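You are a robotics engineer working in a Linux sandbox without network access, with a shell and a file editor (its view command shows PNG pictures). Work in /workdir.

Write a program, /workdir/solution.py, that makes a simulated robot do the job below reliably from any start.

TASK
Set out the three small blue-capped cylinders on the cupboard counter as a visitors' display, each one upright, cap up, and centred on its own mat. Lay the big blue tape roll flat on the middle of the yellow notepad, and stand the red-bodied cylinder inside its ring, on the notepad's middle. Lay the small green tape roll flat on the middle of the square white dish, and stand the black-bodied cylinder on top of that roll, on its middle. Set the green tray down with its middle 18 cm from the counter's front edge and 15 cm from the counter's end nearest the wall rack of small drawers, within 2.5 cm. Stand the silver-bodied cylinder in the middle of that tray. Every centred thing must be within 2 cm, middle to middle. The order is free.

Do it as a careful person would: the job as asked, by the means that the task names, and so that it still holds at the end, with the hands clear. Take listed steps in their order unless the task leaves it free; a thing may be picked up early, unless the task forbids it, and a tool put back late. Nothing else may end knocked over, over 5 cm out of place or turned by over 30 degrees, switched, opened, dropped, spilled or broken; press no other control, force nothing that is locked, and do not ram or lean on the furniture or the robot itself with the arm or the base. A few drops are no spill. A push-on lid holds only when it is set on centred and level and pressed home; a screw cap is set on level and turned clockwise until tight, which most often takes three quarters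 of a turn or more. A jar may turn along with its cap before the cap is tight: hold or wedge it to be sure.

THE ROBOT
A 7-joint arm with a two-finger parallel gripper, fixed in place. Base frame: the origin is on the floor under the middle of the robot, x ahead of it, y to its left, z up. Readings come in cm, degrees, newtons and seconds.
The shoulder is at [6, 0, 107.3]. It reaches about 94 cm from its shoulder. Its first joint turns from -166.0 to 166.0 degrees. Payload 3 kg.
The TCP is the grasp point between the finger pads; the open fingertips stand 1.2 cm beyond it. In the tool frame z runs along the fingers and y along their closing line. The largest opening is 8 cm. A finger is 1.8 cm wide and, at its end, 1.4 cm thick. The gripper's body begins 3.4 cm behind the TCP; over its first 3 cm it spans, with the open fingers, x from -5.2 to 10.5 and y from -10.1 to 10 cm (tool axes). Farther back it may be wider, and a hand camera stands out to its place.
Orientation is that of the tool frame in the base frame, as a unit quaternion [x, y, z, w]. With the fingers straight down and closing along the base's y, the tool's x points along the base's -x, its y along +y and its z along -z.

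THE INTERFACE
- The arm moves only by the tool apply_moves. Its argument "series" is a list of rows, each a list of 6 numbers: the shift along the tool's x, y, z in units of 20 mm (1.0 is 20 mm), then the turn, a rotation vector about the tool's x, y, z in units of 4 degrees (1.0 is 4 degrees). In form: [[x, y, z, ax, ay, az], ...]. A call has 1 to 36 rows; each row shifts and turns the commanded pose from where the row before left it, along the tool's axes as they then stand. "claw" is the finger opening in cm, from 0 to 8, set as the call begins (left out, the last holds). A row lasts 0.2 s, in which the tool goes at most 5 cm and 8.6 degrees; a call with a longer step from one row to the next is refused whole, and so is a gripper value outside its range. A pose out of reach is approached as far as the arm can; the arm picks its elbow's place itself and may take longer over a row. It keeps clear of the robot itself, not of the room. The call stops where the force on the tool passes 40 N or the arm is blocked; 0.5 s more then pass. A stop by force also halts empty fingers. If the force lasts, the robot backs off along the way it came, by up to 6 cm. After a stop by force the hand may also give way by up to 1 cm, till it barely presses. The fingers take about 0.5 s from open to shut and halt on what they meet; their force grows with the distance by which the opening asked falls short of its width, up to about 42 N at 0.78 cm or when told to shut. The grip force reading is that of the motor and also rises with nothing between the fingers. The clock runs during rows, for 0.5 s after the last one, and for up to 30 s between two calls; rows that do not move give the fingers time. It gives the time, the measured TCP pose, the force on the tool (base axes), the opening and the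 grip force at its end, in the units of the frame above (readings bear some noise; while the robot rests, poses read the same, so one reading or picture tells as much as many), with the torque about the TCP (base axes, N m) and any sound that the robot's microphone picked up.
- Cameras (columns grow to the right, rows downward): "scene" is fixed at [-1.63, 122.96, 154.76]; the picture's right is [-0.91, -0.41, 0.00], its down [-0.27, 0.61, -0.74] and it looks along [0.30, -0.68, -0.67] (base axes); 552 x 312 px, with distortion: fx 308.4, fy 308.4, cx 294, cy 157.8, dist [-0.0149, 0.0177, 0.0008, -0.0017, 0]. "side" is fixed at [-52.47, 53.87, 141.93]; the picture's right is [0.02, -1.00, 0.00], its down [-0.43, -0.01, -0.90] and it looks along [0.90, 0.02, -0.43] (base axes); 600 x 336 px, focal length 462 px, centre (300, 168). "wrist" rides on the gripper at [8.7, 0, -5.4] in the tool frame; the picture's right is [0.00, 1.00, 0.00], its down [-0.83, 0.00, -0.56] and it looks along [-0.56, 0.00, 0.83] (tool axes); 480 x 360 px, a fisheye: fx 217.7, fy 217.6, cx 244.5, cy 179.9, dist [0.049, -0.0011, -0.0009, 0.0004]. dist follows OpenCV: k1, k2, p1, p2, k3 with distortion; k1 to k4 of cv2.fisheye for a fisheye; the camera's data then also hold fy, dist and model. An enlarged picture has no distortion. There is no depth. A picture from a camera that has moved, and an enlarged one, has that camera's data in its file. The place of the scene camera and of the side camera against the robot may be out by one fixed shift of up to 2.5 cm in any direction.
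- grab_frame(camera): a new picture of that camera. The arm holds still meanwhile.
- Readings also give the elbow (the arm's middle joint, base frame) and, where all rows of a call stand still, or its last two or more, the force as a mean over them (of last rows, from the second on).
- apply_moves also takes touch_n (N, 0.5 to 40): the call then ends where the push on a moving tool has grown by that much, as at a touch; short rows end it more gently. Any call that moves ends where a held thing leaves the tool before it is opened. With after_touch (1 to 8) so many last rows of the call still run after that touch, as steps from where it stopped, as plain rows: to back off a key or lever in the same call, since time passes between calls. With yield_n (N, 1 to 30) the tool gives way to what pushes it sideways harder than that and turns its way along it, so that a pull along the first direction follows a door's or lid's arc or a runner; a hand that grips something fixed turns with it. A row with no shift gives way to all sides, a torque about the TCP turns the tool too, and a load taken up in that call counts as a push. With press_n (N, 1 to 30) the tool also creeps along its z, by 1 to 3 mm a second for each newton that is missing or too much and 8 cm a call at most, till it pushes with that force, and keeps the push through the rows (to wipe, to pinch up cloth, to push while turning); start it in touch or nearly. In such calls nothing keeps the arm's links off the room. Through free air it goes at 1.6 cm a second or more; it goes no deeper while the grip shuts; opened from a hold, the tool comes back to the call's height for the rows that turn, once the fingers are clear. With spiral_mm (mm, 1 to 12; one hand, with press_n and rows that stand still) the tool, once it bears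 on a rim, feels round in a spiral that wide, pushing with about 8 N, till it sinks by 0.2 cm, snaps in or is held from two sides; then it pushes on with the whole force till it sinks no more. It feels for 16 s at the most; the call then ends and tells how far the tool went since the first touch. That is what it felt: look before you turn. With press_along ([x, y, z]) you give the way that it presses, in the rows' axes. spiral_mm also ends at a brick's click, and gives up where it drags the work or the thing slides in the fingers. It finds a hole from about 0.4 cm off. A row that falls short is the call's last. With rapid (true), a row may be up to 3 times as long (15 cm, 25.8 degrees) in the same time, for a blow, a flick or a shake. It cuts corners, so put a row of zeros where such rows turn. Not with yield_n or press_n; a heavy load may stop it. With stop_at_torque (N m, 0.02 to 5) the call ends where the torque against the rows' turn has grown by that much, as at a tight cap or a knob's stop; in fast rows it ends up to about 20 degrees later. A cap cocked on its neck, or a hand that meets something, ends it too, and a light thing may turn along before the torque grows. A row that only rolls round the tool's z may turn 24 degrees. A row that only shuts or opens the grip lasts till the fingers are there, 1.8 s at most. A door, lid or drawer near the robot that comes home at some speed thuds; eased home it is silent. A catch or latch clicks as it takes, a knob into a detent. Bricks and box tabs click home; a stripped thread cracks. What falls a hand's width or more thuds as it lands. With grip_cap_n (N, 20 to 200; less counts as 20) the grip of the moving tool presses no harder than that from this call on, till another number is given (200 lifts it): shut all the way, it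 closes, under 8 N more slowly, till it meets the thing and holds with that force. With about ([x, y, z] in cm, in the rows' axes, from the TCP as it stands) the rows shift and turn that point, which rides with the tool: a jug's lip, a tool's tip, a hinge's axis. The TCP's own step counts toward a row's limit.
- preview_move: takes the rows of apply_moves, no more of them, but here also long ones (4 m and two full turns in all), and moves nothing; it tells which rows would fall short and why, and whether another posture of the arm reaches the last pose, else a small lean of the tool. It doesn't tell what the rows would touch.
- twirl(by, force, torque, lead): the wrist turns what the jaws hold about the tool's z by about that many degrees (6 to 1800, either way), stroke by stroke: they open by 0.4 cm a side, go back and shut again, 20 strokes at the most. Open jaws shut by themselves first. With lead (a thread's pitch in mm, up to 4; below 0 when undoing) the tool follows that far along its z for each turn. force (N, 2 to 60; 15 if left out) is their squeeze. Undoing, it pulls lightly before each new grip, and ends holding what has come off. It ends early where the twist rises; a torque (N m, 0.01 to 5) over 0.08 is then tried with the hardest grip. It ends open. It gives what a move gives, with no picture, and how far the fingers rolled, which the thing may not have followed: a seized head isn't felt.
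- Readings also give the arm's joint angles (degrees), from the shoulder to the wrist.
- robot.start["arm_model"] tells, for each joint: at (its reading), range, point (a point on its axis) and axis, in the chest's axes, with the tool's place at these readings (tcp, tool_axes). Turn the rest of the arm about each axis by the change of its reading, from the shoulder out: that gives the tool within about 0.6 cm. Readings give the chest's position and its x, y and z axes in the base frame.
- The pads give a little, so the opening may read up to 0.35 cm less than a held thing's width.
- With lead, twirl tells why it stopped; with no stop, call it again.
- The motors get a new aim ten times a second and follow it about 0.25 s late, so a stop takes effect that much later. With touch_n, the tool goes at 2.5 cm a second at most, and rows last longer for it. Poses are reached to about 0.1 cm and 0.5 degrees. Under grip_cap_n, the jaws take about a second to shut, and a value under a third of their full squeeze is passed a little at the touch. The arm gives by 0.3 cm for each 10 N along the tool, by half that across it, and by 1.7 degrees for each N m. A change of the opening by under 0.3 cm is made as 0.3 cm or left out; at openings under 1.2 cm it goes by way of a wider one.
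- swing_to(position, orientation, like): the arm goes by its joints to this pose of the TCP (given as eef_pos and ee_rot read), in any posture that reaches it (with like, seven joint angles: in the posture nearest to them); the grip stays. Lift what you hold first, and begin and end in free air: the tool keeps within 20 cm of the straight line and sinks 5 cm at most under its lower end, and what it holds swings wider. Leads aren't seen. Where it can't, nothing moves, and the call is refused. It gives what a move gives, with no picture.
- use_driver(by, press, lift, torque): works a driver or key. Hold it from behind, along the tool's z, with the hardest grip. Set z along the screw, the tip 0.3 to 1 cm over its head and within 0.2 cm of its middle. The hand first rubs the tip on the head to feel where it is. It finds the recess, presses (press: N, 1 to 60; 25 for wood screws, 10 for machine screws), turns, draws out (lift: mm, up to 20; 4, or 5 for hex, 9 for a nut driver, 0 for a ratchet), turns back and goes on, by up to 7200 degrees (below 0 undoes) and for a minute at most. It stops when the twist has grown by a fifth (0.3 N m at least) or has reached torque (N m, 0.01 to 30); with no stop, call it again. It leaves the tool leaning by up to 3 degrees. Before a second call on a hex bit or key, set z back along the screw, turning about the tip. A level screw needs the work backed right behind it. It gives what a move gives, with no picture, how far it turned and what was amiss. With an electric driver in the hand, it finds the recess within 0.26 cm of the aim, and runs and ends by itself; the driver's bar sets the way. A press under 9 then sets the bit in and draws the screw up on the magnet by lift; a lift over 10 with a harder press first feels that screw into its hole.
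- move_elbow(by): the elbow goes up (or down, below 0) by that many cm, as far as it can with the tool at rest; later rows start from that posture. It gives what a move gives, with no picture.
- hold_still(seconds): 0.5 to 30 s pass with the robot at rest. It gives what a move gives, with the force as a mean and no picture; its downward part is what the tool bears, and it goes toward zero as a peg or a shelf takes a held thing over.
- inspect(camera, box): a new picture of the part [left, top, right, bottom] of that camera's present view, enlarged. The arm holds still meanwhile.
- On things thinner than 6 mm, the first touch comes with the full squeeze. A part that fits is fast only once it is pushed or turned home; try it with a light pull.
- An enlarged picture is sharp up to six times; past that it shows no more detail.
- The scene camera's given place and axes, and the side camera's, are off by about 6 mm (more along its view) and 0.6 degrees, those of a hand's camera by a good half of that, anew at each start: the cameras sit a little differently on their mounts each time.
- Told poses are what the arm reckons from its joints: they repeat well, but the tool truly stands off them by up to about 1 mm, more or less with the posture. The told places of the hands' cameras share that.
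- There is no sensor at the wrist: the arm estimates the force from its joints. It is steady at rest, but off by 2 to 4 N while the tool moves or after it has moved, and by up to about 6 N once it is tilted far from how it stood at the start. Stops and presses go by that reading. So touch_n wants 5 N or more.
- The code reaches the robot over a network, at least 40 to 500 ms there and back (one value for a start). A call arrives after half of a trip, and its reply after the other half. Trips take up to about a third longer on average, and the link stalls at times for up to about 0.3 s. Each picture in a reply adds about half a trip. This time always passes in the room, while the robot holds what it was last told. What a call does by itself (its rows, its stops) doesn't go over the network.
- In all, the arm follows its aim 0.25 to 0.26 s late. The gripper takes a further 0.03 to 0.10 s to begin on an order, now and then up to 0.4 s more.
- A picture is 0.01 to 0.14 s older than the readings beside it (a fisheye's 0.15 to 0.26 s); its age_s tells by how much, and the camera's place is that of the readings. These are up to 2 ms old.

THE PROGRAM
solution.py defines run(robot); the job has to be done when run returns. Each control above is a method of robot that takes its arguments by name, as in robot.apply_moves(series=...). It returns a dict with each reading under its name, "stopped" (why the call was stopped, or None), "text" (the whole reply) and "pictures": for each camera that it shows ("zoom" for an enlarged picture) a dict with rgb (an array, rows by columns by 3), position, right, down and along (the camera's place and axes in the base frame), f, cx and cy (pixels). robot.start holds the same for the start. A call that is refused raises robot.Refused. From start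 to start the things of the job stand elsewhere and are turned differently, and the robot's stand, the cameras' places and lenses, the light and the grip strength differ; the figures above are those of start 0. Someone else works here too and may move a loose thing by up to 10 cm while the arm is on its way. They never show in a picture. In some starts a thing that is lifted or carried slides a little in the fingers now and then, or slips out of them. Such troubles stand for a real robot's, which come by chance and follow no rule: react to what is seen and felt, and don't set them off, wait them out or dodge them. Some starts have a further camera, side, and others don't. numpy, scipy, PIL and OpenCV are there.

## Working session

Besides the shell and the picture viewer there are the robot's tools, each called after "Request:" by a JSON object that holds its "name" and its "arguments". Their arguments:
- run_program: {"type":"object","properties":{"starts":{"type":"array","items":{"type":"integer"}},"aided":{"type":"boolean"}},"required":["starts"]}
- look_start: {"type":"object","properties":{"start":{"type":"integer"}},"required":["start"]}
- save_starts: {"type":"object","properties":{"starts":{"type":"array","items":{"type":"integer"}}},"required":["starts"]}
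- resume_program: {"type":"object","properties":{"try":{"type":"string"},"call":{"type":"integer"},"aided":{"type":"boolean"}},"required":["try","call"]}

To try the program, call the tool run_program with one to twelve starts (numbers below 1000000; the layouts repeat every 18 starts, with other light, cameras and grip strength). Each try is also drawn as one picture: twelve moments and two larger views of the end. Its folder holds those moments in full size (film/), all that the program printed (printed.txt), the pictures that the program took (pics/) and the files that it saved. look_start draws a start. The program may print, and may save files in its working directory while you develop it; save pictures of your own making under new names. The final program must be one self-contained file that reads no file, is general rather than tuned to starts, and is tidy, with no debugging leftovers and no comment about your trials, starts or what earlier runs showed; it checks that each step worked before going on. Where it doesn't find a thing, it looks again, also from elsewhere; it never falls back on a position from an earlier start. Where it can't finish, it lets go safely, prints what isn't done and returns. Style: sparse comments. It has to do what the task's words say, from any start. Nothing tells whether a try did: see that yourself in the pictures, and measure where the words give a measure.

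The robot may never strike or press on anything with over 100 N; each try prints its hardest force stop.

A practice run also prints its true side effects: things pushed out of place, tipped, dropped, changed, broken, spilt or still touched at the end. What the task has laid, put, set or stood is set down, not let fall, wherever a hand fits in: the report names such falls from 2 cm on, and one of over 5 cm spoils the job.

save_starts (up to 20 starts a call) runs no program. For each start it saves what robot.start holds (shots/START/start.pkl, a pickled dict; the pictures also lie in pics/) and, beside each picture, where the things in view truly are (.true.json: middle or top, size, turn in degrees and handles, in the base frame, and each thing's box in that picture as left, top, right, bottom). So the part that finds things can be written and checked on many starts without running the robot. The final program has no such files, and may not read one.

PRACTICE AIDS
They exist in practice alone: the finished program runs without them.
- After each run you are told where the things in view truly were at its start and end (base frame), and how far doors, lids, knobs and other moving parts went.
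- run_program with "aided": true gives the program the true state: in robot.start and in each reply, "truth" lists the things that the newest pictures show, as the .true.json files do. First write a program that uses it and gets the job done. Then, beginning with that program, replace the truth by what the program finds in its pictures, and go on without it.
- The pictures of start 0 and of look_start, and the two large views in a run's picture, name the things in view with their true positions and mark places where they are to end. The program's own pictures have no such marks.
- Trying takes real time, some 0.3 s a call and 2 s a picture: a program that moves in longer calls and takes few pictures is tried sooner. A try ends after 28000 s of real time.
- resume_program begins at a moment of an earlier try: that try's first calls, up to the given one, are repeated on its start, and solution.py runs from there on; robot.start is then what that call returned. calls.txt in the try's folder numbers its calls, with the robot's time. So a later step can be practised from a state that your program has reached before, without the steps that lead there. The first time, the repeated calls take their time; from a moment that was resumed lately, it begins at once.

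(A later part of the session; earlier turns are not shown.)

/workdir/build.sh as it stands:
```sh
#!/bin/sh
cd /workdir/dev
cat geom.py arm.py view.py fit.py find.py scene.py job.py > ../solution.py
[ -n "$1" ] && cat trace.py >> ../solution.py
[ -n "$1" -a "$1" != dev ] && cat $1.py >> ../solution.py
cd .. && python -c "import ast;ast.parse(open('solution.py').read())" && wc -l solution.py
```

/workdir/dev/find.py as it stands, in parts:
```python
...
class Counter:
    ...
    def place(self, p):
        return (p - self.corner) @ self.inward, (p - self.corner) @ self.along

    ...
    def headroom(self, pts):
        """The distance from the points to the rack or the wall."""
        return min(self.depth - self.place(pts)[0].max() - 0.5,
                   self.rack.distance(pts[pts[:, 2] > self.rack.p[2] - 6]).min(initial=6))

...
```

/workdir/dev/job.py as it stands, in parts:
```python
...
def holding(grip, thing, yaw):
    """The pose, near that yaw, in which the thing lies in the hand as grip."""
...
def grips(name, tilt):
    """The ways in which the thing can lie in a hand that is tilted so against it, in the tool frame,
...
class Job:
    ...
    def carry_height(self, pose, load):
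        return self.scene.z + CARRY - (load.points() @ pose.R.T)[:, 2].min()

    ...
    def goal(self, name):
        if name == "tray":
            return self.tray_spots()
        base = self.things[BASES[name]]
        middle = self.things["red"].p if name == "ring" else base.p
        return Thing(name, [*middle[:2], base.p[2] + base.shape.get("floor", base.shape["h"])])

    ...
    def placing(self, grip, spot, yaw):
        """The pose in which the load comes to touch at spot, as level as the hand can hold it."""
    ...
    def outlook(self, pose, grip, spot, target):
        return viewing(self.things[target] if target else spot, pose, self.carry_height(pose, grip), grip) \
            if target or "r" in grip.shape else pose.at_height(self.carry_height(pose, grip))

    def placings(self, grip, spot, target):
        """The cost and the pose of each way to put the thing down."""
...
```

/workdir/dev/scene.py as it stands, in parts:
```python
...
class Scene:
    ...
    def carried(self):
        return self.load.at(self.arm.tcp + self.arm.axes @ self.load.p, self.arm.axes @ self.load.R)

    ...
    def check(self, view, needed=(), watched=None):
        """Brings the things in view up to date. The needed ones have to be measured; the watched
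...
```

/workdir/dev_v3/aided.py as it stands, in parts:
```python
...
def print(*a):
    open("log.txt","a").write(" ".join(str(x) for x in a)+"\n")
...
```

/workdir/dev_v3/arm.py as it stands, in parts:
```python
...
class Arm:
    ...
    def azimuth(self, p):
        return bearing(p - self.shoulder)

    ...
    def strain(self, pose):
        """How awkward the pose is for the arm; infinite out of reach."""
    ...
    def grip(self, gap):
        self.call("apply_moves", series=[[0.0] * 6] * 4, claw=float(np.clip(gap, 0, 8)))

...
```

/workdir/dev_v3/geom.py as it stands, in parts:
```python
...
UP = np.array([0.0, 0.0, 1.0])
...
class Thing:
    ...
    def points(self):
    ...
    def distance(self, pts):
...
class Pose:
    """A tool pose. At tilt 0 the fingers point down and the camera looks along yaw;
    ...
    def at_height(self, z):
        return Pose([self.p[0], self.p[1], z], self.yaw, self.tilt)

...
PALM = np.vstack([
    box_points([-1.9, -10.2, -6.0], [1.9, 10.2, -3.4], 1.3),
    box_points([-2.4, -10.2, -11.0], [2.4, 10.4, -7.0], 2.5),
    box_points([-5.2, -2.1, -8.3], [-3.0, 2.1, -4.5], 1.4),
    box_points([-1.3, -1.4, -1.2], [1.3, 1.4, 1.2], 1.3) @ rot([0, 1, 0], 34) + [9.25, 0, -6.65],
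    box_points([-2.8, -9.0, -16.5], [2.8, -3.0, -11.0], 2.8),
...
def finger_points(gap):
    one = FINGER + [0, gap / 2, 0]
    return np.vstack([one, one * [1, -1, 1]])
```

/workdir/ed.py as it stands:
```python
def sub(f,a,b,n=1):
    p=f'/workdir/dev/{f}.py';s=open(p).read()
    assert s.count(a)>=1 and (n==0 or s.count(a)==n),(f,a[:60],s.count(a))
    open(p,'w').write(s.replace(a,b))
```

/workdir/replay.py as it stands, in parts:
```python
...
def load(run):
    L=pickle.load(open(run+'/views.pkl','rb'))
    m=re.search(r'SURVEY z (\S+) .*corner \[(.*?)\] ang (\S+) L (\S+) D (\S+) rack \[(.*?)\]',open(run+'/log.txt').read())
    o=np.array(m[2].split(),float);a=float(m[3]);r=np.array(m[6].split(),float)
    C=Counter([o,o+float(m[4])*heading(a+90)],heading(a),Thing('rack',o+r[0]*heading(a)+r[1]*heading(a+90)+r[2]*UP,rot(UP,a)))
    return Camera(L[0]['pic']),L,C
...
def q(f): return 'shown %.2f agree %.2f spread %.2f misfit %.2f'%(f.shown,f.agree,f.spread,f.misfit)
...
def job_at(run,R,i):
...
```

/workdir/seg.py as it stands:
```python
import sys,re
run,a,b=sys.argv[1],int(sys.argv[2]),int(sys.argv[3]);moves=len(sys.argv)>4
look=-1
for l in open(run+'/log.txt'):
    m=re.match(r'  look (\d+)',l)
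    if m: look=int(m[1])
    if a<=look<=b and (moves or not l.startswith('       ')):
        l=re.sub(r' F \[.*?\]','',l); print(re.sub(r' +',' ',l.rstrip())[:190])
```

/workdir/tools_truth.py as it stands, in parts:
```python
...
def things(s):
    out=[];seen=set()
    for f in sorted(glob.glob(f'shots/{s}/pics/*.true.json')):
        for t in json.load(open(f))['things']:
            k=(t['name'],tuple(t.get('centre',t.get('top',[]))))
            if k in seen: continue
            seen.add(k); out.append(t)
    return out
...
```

```bash
cd /workdir && python summ.py 'runs/022*' | cut -c1-420; grep SURVEY runs/022_start302/log.txt runs/021_start302/log.txt runs/022_start312/log.txt | cut -c1-260; python seg.py runs/022_start302 27 37
```

```text
022_start302 looks 100 t 651.9 | sw sw sw sw sw sw sw S z89.54 L92.0 D61.7 roll=0.16 @15<the green tray slipped out of the fingers.> @18 LOSE tray tray=0.65 silver=0.21 @33<there is no room to set the red cylinder down.> @38<there is no room to set the red cylinder down.> @43<there is no room to set the red cylinder down.> black=0.20 @54<there is no room to set the red cylinder down.> @59<there is no room to set the 
022_start309 looks 47 t 319.8 | sw sw sw sw sw sw sw S z89.54 L91.9 D62.4 roll=0.07 tray=0.83 silver=0.18 red=0.24 ring=1.20 black=0.12 I CPU 11.1
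022_start310 looks 50 t 334.4 | sw sw sw sw sw sw sw S z89.53 L91.7 D62.4 @9<the green tape roll slipped out of the fingers.> roll=0.11 tray=0.75 silver=0.30 red=0.24 ring=1.04 sw @43 load? black=0.23 I CPU 11.5
022_start311 looks 55 t 408.3 | sw sw sw sw sw sw S z89.54 L91.7 D62.4 @8 LOSE roll roll=0.26 @17<the green tray slipped out of the fingers.> tray=0.75 silver=0.15 red=0.17 sw @38<the blue tape roll slipped out of the fingers.> ring=0.91 black=0.25 I CPU 11.4
022_start312 looks 95 t 636.9 | sw sw sw sw sw sw sw S z89.62 L91.6 D61.6 @9 LOSE roll roll=0.10 tray=0.78 silver=0.21 @30<there is no room to set the red cylinder down.> @35<there is no room to set the red cylinder down.> @40<there is no room to set the red cylinder down.> @45 load? @46 load? black=0.38 @51<there is no room to set the red cylinder down.> @55<the red cylinder slipped out of the fingers.> @59<there is
022_start313 looks 51 t 354.9 | sw sw sw sw sw sw S z89.52 L91.7 D62.4 roll=0.10 tray=0.97 silver=0.36 red=0.09 ring=1.12 sw black=0.03 I CPU 11.5
022_start314 looks 48 t 400.2 | sw sw sw sw sw sw S z89.47 L91.7 D62.4 roll=0.14 tray=0.81 silver=0.23 red=0.10 @32 LOSE ring ring=1.04 sw black=0.08 I CPU 10.5
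022_start315 looks 55 t 369.7 | sw sw sw sw sw sw sw S z89.56 L91.8 D62.4 @10<the green tape roll slipped out of the fingers.> roll=0.19 @20<the green tray slipped out of the fingers.> tray=0.77 @30 load? silver=0.15 red=0.43 ring=1.23 black=0.21 I CPU 11.6
runs/022_start302/log.txt:SURVEY z 89.54 [-0.26  0.42 -0.22  0.17 -0.31 -0.53] corner [ 33.59 -25.74  89.54] ang 0.4 L 92.0 D 61.7 rack [52.95 24.65 21.8 ] {'pad': array([46.54, 40.61,  0.  ]), 'tray': array([41.03, 16.84, -0.  ]), 'ring': array([11.32, 66.5 ,
runs/021_start302/log.txt:SURVEY z 89.52 [-0.26  0.42 -0.22  0.15 -0.32 -0.56] corner [ 33.58 -25.78  89.52] ang 0.4 L 92.0 D 62.4 rack [53.7  24.65 21.8 ] {'pad': array([46.57, 40.66,  0.  ]), 'tray': array([41.08, 16.86, -0.  ]), 'ring': array([11.32, 66.54,
runs/022_start312/log.txt:SURVEY z 89.62 [-0.11  0.16  0.93  0.27 -0.02  0.11] corner [ 28.42 -20.83  89.62] ang -0.0 L 91.6 D 61.6 rack [52.95 24.65 21.8 ] {'pad': array([46.43, 40.81,  0.  ]), 'tray': array([36.55, 18.12, -0.  ]), 'ring': array([11.92, 67.49
 look 27 t 174.4
 load True silver [-0.12 0.04 2.38] axis [-0.01 -0.01 -1. ]
 look 28 t 180.8
 load True silver [-0.09 0.04 2.35] axis [-0.01 -0.01 -1. ]
 look 29 t 185.7
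 load True silver [-0.12 0.04 2.35] axis [-0.01 -0.01 -1. ]
 lower True [ 0.02 0.01 -0.14]
 look 30 t 199.6
PLACED silver offset 0.21
PLAN red [19.63 41.78 0. ] -> [46.54 40.61 0.8 ] grip [-1.05 0. 2.12] yaw 19 open 6.5
 look 31 t 205.0
 look 32 t 208.1
 look 33 t 215.9
 load True red [-1.11 0.01 2.32] axis [ 0.46 -0. -0.89]
PRINT Trying again: there is no room to set the red cylinder down.
 look 34 t 219.9
 load True red [-1.48 0.02 3.15] axis [ 0.43 -0. -0.9 ]
 look 35 t 223.8
 load True red [-1.46 0.01 3.17] axis [ 0.43 -0. -0.9 ]
 lower True [ 0.06 -0.01 -0.17]
PLAN red [20.05 40.98 0. ] -> [46.54 40.61 0.8 ] grip [-1.05 0. 2.12] yaw 18 open 6.5
 look 36 t 237.7
 look 37 t 240.8
```

```bash
cd /workdir && cat > t_room.py <<'E'
from replay import *
run='runs/022_start302';R=load(run)
job,S,v=job_at(run,R,30)
spot=job.goal('red');C=S.counter
print('shoulder',C.place(job.arm.shoulder),'az',job.arm.azimuth(spot.p))
def parts(pose,gap):
    pts=np.vstack([PALM,finger_points(gap)])@pose.R.T+pose.p
    return 'str %.1f wall %.1f rack %.1f'%(job.arm.strain(pose),C.depth-C.place(pts)[0].max()-.5,C.rack.distance(pts[pts[:,2]>C.rack.p[2]-6]).min(initial=6))
for tilt in (15,24,27,30,35,40):
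    g=grips('red',tilt)[0][1]
    for yaw in job.arm.azimuth(spot.p)+np.array([-45,-30,-15,0,15,150,165,180]):
        p=job.placing(g,spot,yaw);l=job.outlook(p,g,spot,'pad')
        if job.arm.strain(p)<np.inf and yaw<100 and tilt>20: print(tilt,round(yaw),'| place',parts(p,5.4),'| above',parts(p.at_height(l.p[2]),4),'| look',parts(l,4), '| cost',[round(c,1) for c,q in job.placings(g,spot,'pad') if abs(q.yaw-yaw)<1])
E
python t_room.py
```

```text
shoulder (np.float64(-27.409560198489334), np.float64(25.94198546228468)) az 11.636105370383719
```

```bash
cd /workdir && sed -i 's/if job.arm.strain(p)<np.inf and yaw<100 and tilt>20/if yaw<60 and tilt>20/' t_room.py && python t_room.py; python - <<'E'
import pickle
for s in (302%18,):
    d=pickle.load(open(f'/workdir/shots/{s}/start.pkl','rb'));print(d['chest position'],d['arm_model']['point'][0])
E
grep -m3 "swing" runs/022_start302/log.txt | cut -c1-200
```

```text
shoulder (np.float64(-27.409560198489334), np.float64(25.94198546228468)) az 11.636105370383719
24 -33 | place str inf wall 0.5 rack -3.7 | above str inf wall 0.5 rack -3.7 | look str inf wall -16.7 rack 0.7 | cost []
24 -18 | place str inf wall -0.8 rack -3.7 | above str inf wall -0.8 rack -3.7 | look str inf wall -19.7 rack 3.8 | cost []
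24 -3 | place str inf wall -1.4 rack -3.7 | above str inf wall -1.4 rack -3.6 | look str inf wall -19.4 rack 3.8 | cost []
24 12 | place str inf wall -1.1 rack -3.7 | above str inf wall -1.1 rack -3.6 | look str inf wall -20.0 rack 3.8 | cost []
24 27 | place str inf wall -0.2 rack -3.2 | above str inf wall -0.2 rack -3.6 | look str inf wall -18.7 rack 4.5 | cost []
27 -33 | place str inf wall -0.6 rack -3.7 | above str inf wall -0.6 rack -3.5 | look str inf wall -18.0 rack 1.6 | cost []
27 -18 | place str inf wall -2.0 rack -3.7 | above str inf wall -2.0 rack -3.5 | look str inf wall -21.2 rack 3.6 | cost []
27 -3 | place str inf wall -2.6 rack -3.7 | above str inf wall -2.6 rack -3.5 | look str inf wall -20.9 rack 3.6 | cost []
27 12 | place str inf wall -2.4 rack -3.6 | above str inf wall -2.4 rack -3.5 | look str inf wall -21.5 rack 3.6 | cost []
27 27 | place str inf wall -1.4 rack -2.7 | above str inf wall -1.4 rack -3.5 | look str inf wall -20.1 rack 4.3 | cost []
30 -33 | place str inf wall -1.6 rack -3.6 | above str inf wall -1.6 rack -3.6 | look str inf wall -19.3 rack 2.2 | cost []
30 -18 | place str inf wall -3.2 rack -3.6 | above str inf wall -3.2 rack -3.6 | look str inf wall -22.6 rack 3.4 | cost []
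30 -3 | place str inf wall -3.9 rack -3.5 | above str inf wall -3.9 rack -3.6 | look str inf wall -22.4 rack 3.4 | cost []
30 12 | place str inf wall -3.6 rack -3.4 | above str inf wall -3.6 rack -3.6 | look str inf wall -23.0 rack 3.5 | cost []
30 27 | place str inf wall -2.5 rack -2.1 | above str inf wall -2.5 rack -3.1 | look str inf wall -21.4 rack 4.2 | cost []
35 -33 | place str inf wall -3.3 rack -3.7 | above str inf wall -3.3 rack -3.7 | look str inf wall -21.4 rack 3.0 | cost []
35 -18 | place str inf wall -5.1 rack -3.7 | above str inf wall -5.1 rack -3.7 | look str inf wall -24.9 rack 3.0 | cost []
35 -3 | place str inf wall -5.8 rack -3.7 | above str inf wall -5.8 rack -3.7 | look str inf wall -24.8 rack 3.0 | cost []
35 12 | place str inf wall -5.5 rack -3.1 | above str inf wall -5.5 rack -3.4 | look str inf wall -25.4 rack 3.0 | cost []
35 27 | place str inf wall -4.3 rack -1.3 | above str inf wall -4.3 rack -2.4 | look str inf wall -23.6 rack 4.2 | cost []
40 -33 | place str inf wall -4.8 rack -3.6 | above str inf wall -4.8 rack -3.7 | look str inf wall -23.3 rack 2.6 | cost []
40 -18 | place str inf wall -6.8 rack -3.1 | above str inf wall -6.8 rack -3.5 | look str inf wall -27.1 rack 2.9 | cost []
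40 -3 | place str inf wall -7.6 rack -2.7 | above str inf wall -7.6 rack -3.5 | look str inf wall -27.1 rack 2.7 | cost []
40 12 | place str inf wall -7.3 rack -2.3 | above str inf wall -7.3 rack -3.2 | look str inf wall -27.7 rack 3.0 | cost []
40 27 | place str inf wall -5.9 rack -0.5 | above str inf wall -5.9 rack -1.4 | look str inf wall -25.7 rack 4.8 | cost []
[-0.0, 0.01, 107.3] [6.0, 0.0, 0.0]
       swing 0 {} [ 38.81   8.94 130.3 ] yaw 15 tilt -5 gap 8.0 J [ 15 -39   0 122   0  92   0] F [0.2, -0.8, -0.4]  
       swing 0 {} [ 37.42 -10.   131.3 ] yaw -18 tilt -6 gap 8.0 J [-19 -41   0 122   1  93  -1] F [-0.3, -0.1, -0.7]  
       swing 0 {} [ 30.37  22.36 131.28] yaw 43 tilt -6 gap 8.0 J [ 41 -41   1 122   0  93  -1] F [0.1, -1.5, -0.9]  
```

```bash
cd /workdir && sed -i 's/if yaw<60 and tilt>20/if yaw>100 and tilt>20/; s/\[-45,-30,-15,0,15,150,165,180\]/[135,150,165,180,195]/' t_room.py && python t_room.py
```

```text
shoulder (np.float64(-27.409560198489334), np.float64(25.94198546228468)) az 11.636105370383719
24 147 | place str 2.0 wall 7.9 rack 0.4 | above str 2.0 wall 7.9 rack -0.4 | look str 2.9 wall 25.2 rack 6.0 | cost []
24 162 | place str 1.0 wall 7.4 rack 0.8 | above str 1.0 wall 7.4 rack -0.3 | look str 1.6 wall 26.4 rack 6.0 | cost []
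24 177 | place str 0.3 wall 7.4 rack 1.3 | above str 0.3 wall 7.4 rack 0.0 | look str 0.5 wall 25.4 rack 6.0 | cost [np.float64(inf)]
24 192 | place str 0.2 wall 7.4 rack 1.2 | above str 0.2 wall 7.4 rack -0.0 | look str 0.3 wall 26.2 rack 6.0 | cost [np.float64(inf)]
24 207 | place str 0.7 wall 7.6 rack 0.4 | above str 0.7 wall 7.6 rack -0.7 | look str inf wall 26.1 rack 6.0 | cost []
27 147 | place str 2.5 wall 8.4 rack 1.2 | above str 2.5 wall 8.4 rack 0.1 | look str 3.7 wall 25.9 rack 6.0 | cost [np.float64(inf)]
27 162 | place str 1.3 wall 8.0 rack 1.8 | above str 1.3 wall 8.0 rack 0.5 | look str 2.1 wall 27.2 rack 6.0 | cost [np.float64(inf)]
27 177 | place str 0.3 wall 8.0 rack 2.1 | above str 0.3 wall 8.0 rack 0.6 | look str 0.7 wall 26.3 rack 6.0 | cost [np.float64(inf)]
27 192 | place str 0.2 wall 8.0 rack 2.1 | above str 0.2 wall 8.0 rack 0.6 | look str 0.7 wall 27.1 rack 6.0 | cost [np.float64(inf)]
27 207 | place str 0.8 wall 8.2 rack 1.3 | above str 0.8 wall 8.2 rack 0.1 | look str inf wall 26.8 rack 6.0 | cost [np.float64(inf)]
30 147 | place str 3.1 wall 8.9 rack 2.2 | above str 3.1 wall 8.9 rack 0.7 | look str 4.6 wall 26.6 rack 6.0 | cost [np.float64(inf)]
30 162 | place str 1.6 wall 8.6 rack 2.7 | above str 1.6 wall 8.6 rack 1.0 | look str 2.6 wall 28.0 rack 6.0 | cost [np.float64(5.0)]
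30 177 | place str 0.4 wall 8.6 rack 3.0 | above str 0.4 wall 8.6 rack 1.2 | look str 1.2 wall 27.1 rack 6.0 | cost [np.float64(2.4)]
30 192 | place str 0.2 wall 8.5 rack 2.9 | above str 0.2 wall 8.5 rack 1.1 | look str 1.1 wall 27.9 rack 6.0 | cost [np.float64(2.0)]
30 207 | place str 0.8 wall 8.7 rack 2.2 | above str 0.8 wall 8.7 rack 0.8 | look str inf wall 27.6 rack 6.0 | cost [np.float64(inf)]
35 147 | place str 4.3 wall 9.4 rack 3.6 | above str 4.3 wall 9.4 rack 1.6 | look str 6.3 wall 27.5 rack 6.0 | cost [np.float64(10.4)]
35 162 | place str 2.1 wall 9.5 rack 4.1 | above str 2.1 wall 9.5 rack 2.1 | look str 3.6 wall 29.4 rack 6.0 | cost [np.float64(5.6)]
35 177 | place str 0.9 wall 9.6 rack 4.5 | above str 0.6 wall 9.6 rack 2.4 | look str 2.1 wall 28.6 rack 6.0 | cost [np.float64(2.7)]
35 192 | place str 0.7 wall 9.5 rack 4.4 | above str 0.4 wall 9.5 rack 2.4 | look str 1.7 wall 29.4 rack 6.0 | cost [np.float64(2.3)]
35 207 | place str 1.3 wall 9.6 rack 3.6 | above str 1.0 wall 9.6 rack 1.7 | look str inf wall 28.9 rack 6.0 | cost [np.float64(inf)]
40 147 | place str 5.6 wall 9.7 rack 5.0 | above str 5.6 wall 9.7 rack 2.6 | look str 8.3 wall 28.2 rack 6.0 | cost [np.float64(12.9)]
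40 162 | place str 3.0 wall 10.4 rack 5.6 | above str 2.8 wall 10.4 rack 2.6 | look str 5.2 wall 30.7 rack 6.0 | cost [np.float64(7.4)]
40 177 | place str 1.7 wall 10.5 rack 5.8 | above str 1.4 wall 10.5 rack 2.6 | look str 3.0 wall 30.0 rack 6.0 | cost [np.float64(4.2)]
40 192 | place str 1.4 wall 10.4 rack 5.8 | above str 1.1 wall 10.4 rack 2.6 | look str 2.4 wall 30.8 rack 6.0 | cost [np.float64(3.5)]
40 207 | place str 2.1 wall 10.4 rack 5.0 | above str 1.8 wall 10.4 rack 2.6 | look str inf wall 30.2 rack 6.0 | cost [np.float64(inf)]
```

```bash
cd /workdir && python - <<'E'
from ed import sub
sub('scene','''        return cost + sum(max(1.5 - room, 0) ** 2 for room in rooms)
''','''        tight = np.maximum(1.5 - np.array(rooms), 0) ** 2
        return cost + tight.sum() + 2 * tight[1]
''')
sub('job','''        """The pose in which the load comes to touch at spot, as level as the hand can hold it."""
        level = holding(grip, spot, yaw)
        pose = Pose(UP, level.yaw, np.clip(level.tilt, -22, 41))
        pose.p = spot.middle - pose.R @ grip.middle
        pose.p[2] = spot.p[2] - (grip.points() @ pose.R.T)[:, 2].min()
''','''        """The pose in which the load comes to touch at spot, as level as the hand and the rack allow."""
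        level, poses = holding(grip, spot, yaw), []
        for lean in (0, 3, 6, 9) if self.scene.load else (0,):
            pose = Pose(UP, level.yaw, np.clip(level.tilt, -22, 41) + lean)
            pose.p = spot.middle - pose.R @ grip.middle
            pose.p[2] = spot.p[2] - (grip.points() @ pose.R.T)[:, 2].min()
            room = self.scene.counter.headroom(PALM @ pose.R.T + pose.at_height(self.carry_height(pose, grip)).p)
            poses.append((min(room, 1.5), pose))
            if room > 1.5:
                break
        pose = max(poses, key=lambda option: option[0])[1]
''')
sub('job','''        self.checked = False

    # Moving''','''        self.checked = False
        self.attempt, self.failures = None, []

    # Moving''')
sub('job','''            self.scene.last_seen[load.name], self.scene.load = self.scene.carried(), None
''','''            self.scene.last_seen[load.name], self.scene.load, self.attempt = self.scene.carried(), None, None
''')
sub('job','''        """The best grasp from which the thing can also be put down at spot."""
        scene, thing, best = self.scene, self.things[name], (np.inf,)
''','''        """The best grasp from which the thing can also be put down at spot; grasps that failed count as worse."""
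        scene, thing, best = self.scene, self.things[name], (np.inf,)
        failures = [(grip, yaw) for grip, yaw in self.failures if grip.name == name]
''')
sub('job','''            ends = self.placings(grip, spot, target) if extra < best[0] else []
''','''            extra += sum(np.allclose(grip.p, failed.p) for failed, _ in failures)
            ends = self.placings(grip, spot, target) if extra < best[0] else []
''')
sub('job','''                        + min(cost + abs(end.yaw - pose.yaw) / 200 for cost, end in ends))
''','''                        + min(cost + abs(end.yaw - pose.yaw) / 200 for cost, end in ends)
                        + 0.5 * sum(abs(pose.yaw - failed) < 20 for _, failed in failures))
''')
sub('job','''        return best[1:]

    def hovering''','''        self.attempt = best[1:3]
        return best[1:]

    def hovering''')
sub('job','''        self.scene.check(view, [name, target])
''','''        self.scene.check(view, [name, target])
        self.attempt = None
''')
sub('job','''                print(f"Trying again: {trouble}.")
''','''                print(f"Trying again: {trouble}.")
                self.failures += [self.attempt] if self.attempt else []
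                self.attempt = None
''')
E
cat t_plan.py | head -50; python t_room.py | grep -E " (177|192) "; time python t_plan.py | cut -c1-250
```

```text
from simlib import *
for s in range(18):
    job=world(s);W=job.things;C=job.scene.counter;out=[];t0=time.time()
    for n in ORDER:
        spot=job.goal(n);target='red' if n=='ring' else BASES[n]
        try:
            grip,yaw,op=job.plan(n,spot,target)
            pose=holding(grip,W[n],yaw)
            c,end=min(job.placings(grip,spot,target),key=lambda w:w[0]+abs(w[1].yaw-pose.yaw)/200)
            a=bearing(C.inward)
            out.append('%s y%d>%d t%d o%.0f c%.1f/%.1f'%(n,yaw-a,end.yaw-a,pose.tilt,op,job.scene.risk(pose,op,skip=n),c))
            job.arm.pose=end
        except Trouble as e: out.append(n+' FAIL')
        W[n]=spot
    print(s,'pad',np.round(C.place(W['pad'].p)),' | '.join(out),'%.1fs'%(time.time()-t0))
24 177 | place str 0.3 wall 7.4 rack 1.3 | above str 0.3 wall 7.4 rack 0.0 | look str 0.5 wall 25.4 rack 6.0 | cost [np.float64(inf)]
24 192 | place str 0.2 wall 7.4 rack 1.2 | above str 0.2 wall 7.4 rack -0.0 | look str 0.3 wall 26.2 rack 6.0 | cost [np.float64(inf)]
27 177 | place str 0.3 wall 8.0 rack 2.1 | above str 0.3 wall 8.0 rack 0.6 | look str 0.7 wall 26.3 rack 6.0 | cost [np.float64(inf)]
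27 192 | place str 0.2 wall 8.0 rack 2.1 | above str 0.2 wall 8.0 rack 0.6 | look str 0.7 wall 27.1 rack 6.0 | cost [np.float64(inf)]
30 177 | place str 0.4 wall 8.6 rack 3.0 | above str 0.4 wall 8.6 rack 1.2 | look str 1.2 wall 27.1 rack 6.0 | cost [np.float64(3.9)]
30 192 | place str 0.2 wall 8.5 rack 2.9 | above str 0.2 wall 8.5 rack 1.1 | look str 1.1 wall 27.9 rack 6.0 | cost [np.float64(3.6)]
35 177 | place str 0.9 wall 9.6 rack 4.5 | above str 0.6 wall 9.6 rack 2.4 | look str 2.1 wall 28.6 rack 6.0 | cost [np.float64(2.9)]
35 192 | place str 0.7 wall 9.5 rack 4.4 | above str 0.4 wall 9.5 rack 2.4 | look str 1.7 wall 29.4 rack 6.0 | cost [np.float64(2.6)]
40 177 | place str 1.7 wall 10.5 rack 5.8 | above str 1.4 wall 10.5 rack 2.6 | look str 3.0 wall 30.0 rack 6.0 | cost [np.float64(4.4)]
40 192 | place str 1.4 wall 10.4 rack 5.8 | above str 1.1 wall 10.4 rack 2.6 | look str 2.4 wall 30.8 rack 6.0 | cost [np.float64(3.6)]
0 pad [47. 41.] roll y-26>-26 t0 o8 c0.4/1.8 | tray y90>90 t0 o3 c1.0/1.0 | silver y95>92 t0 o6 c0.3/0.4 | red y15>190 t35 o6 c0.5/1.8 | ring y220>190 t30 o4 c1.9/2.4 | black y86>78 t0 o6 c0.3/0.3 1.0s
1 pad [47. 41.] roll y-23>-19 t0 o8 c0.4/1.8 | tray y90>90 t0 o3 c1.0/1.0 | silver y89>96 t0 o6 c0.3/0.4 | red y22>194 t35 o6 c0.5/2.3 | ring y51>194 t30 o4 c0.8/1.9 | black y122>115 t0 o6 c0.3/0.3 1.1s
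2 pad [45. 44.] roll y-18>-11 t0 o8 c0.4/1.8 | tray y90>90 t0 o3 c1.0/1.1 | silver y92>95 t0 o6 c0.3/0.4 | red y24>197 t30 o6 c0.4/1.6 | ring y215>197 t15 o4 c0.7/2.7 | black y65>63 t0 o6 c0.3/0.3 0.9s
3 pad [45. 44.] roll y0>-1 t0 o8 c0.4/1.8 | tray y90>89 t0 o3 c1.0/1.0 | silver y93>100 t0 o6 c0.3/0.4 | red y13>190 t30 o6 c0.4/1.4 | ring y204>190 t15 o4 c0.7/1.4 | black y55>43 t0 o6 c0.3/0.3 1.0s
4 pad [46. 42.] roll y7>9 t0 o8 c1.3/1.8 | tray y90>89 t0 o3 c1.0/1.0 | silver y85>91 t0 o6 c0.3/0.4 | red y18>192 t30 o6 c0.4/1.7 | ring y226>192 t24 o4 c1.4/1.7 | black y59>54 t0 o6 c0.3/0.3 1.0s
5 pad [47. 41.] roll y-24>-24 t0 o8 c0.4/1.8 | tray y90>90 t0 o3 c1.0/1.0 | silver y86>82 t0 o6 c0.3/0.4 | red y35>193 t35 o6 c1.0/2.0 | ring y223>193 t30 o4 c1.7/2.4 | black y195>200 t0 o6 c0.3/0.4 1.0s
6 pad [47. 41.] roll y4>5 t0 o8 c0.8/1.8 | tray y90>89 t0 o3 c1.0/1.6 | silver y95>96 t0 o6 c0.3/0.4 | red y26>196 t35 o6 c0.5/3.3 | ring y53>196 t30 o4 c0.8/2.2 | black y67>65 t0 o6 c0.3/0.3 1.2s
7 pad [47. 41.] roll y-28>-20 t0 o8 c0.4/1.8 | tray y90>90 t0 o3 c1.0/1.0 | silver y89>96 t0 o6 c0.3/0.4 | red y22>194 t35 o6 c0.5/2.3 | ring y229>194 t30 o4 c2.1/1.9 | black y107>99 t0 o6 c0.3/0.3 1.1s
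8 pad [46. 43.] roll y-31>-22 t0 o8 c0.4/1.8 | tray y90>90 t0 o3 c1.0/1.0 | silver y86>82 t0 o6 c0.3/0.4 | red y20>195 t30 o6 c0.4/1.8 | ring y223>195 t24 o4 c1.0/2.2 | black y90>82 t0 o6 c0.3/0.3 1.0s
9 pad [39. 41.] roll y0>0 t0 o8 c0.4/1.8 | tray y90>89 t0 o3 c1.0/1.2 | silver y88>89 t0 o6 c0.6/0.4 | red y185>179 t15 o6 c0.5/0.6 | ring y186>194 t0 o4 c0.3/1.0 | black y107>59 t0 o6 c0.3/0.3 0.8s
10 pad [47. 41.] roll y-18>-22 t0 o8 c0.4/1.8 | tray y90>90 t0 o3 c1.0/1.0 | silver y86>82 t0 o6 c0.3/0.4 | red y35>193 t35 o6 c1.0/2.0 | ring y223>193 t30 o4 c1.7/2.4 | black y75>67 t0 o6 c0.3/0.3 1.1s
11 pad [42. 40.] roll y-20>-18 t0 o8 c0.4/1.8 | tray y90>90 t0 o3 c1.0/1.0 | silver y86>82 t0 o6 c0.3/0.4 | red y185>178 t15 o6 c0.5/1.3 | ring y205>178 t15 o4 c0.7/1.5 | black y60>56 t0 o6 c0.3/0.3 0.9s
12 pad [44. 43.] roll y-15>-15 t0 o8 c0.5/1.8 | tray y90>90 t0 o3 c1.0/1.0 | silver y86>89 t0 o6 c0.4/0.4 | red y19>178 t24 o6 c0.4/1.2 | ring y211>193 t15 o4 c0.7/1.5 | black y61>59 t0 o6 c0.3/0.3 1.0s
13 pad [47. 41.] roll y21>31 t0 o8 c0.4/1.8 | tray y90>90 t0 o3 c1.0/1.0 | silver y83>75 t0 o6 c0.3/0.4 | red y17>190 t35 o6 c0.5/2.3 | ring y45>190 t30 o4 c0.8/2.1 | black y135>136 t0 o6 c0.3/0.4 1.1s
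14 pad [47. 41.] roll y-1>-6 t0 o8 c0.4/1.8 | tray y90>89 t0 o3 c1.0/1.0 | silver y85>91 t0 o6 c0.3/0.4 | red y18>191 t35 o6 c0.5/2.6 | ring y46>191 t30 o4 c0.8/2.1 | black y59>53 t0 o6 c0.3/0.3 1.1s
15 pad [47. 41.] roll y-17>-18 t0 o8 c0.4/1.8 | tray y90>90 t0 o3 c1.0/1.0 | silver y94>87 t0 o6 c0.3/0.4 | red y27>197 t35 o6 c0.5/2.2 | ring y229>197 t30 o4 c1.7/1.8 | black y201>206 t0 o6 c0.3/0.3 1.0s
16 pad [47. 41.] roll y0>2 t0 o8 c0.9/1.8 | tray y90>89 t0 o3 c1.0/1.6 | silver y95>96 t0 o6 c0.3/0.4 | red y26>196 t35 o6 c0.5/3.3 | ring y58>196 t30 o4 c0.8/2.2 | black y82>77 t0 o6 c0.3/0.3 1.2s
17 pad [47. 41.] roll y-18>-22 t0 o8 c0.4/1.8 | tray y90>90 t0 o3 c1.0/1.0 | silver y86>82 t0 o6 c0.3/0.4 | red y35>193 t35 o6 c1.0/2.0 | ring y223>193 t30 o4 c1.7/2.4 | black y90>82 t0 o6 c0.3/0.3 1.0s
real	0m19.065s
user	0m19.227s
sys	0m0.028s
```

```bash
cd /workdir && ./build.sh dev
```

```text
1712 solution.py
```

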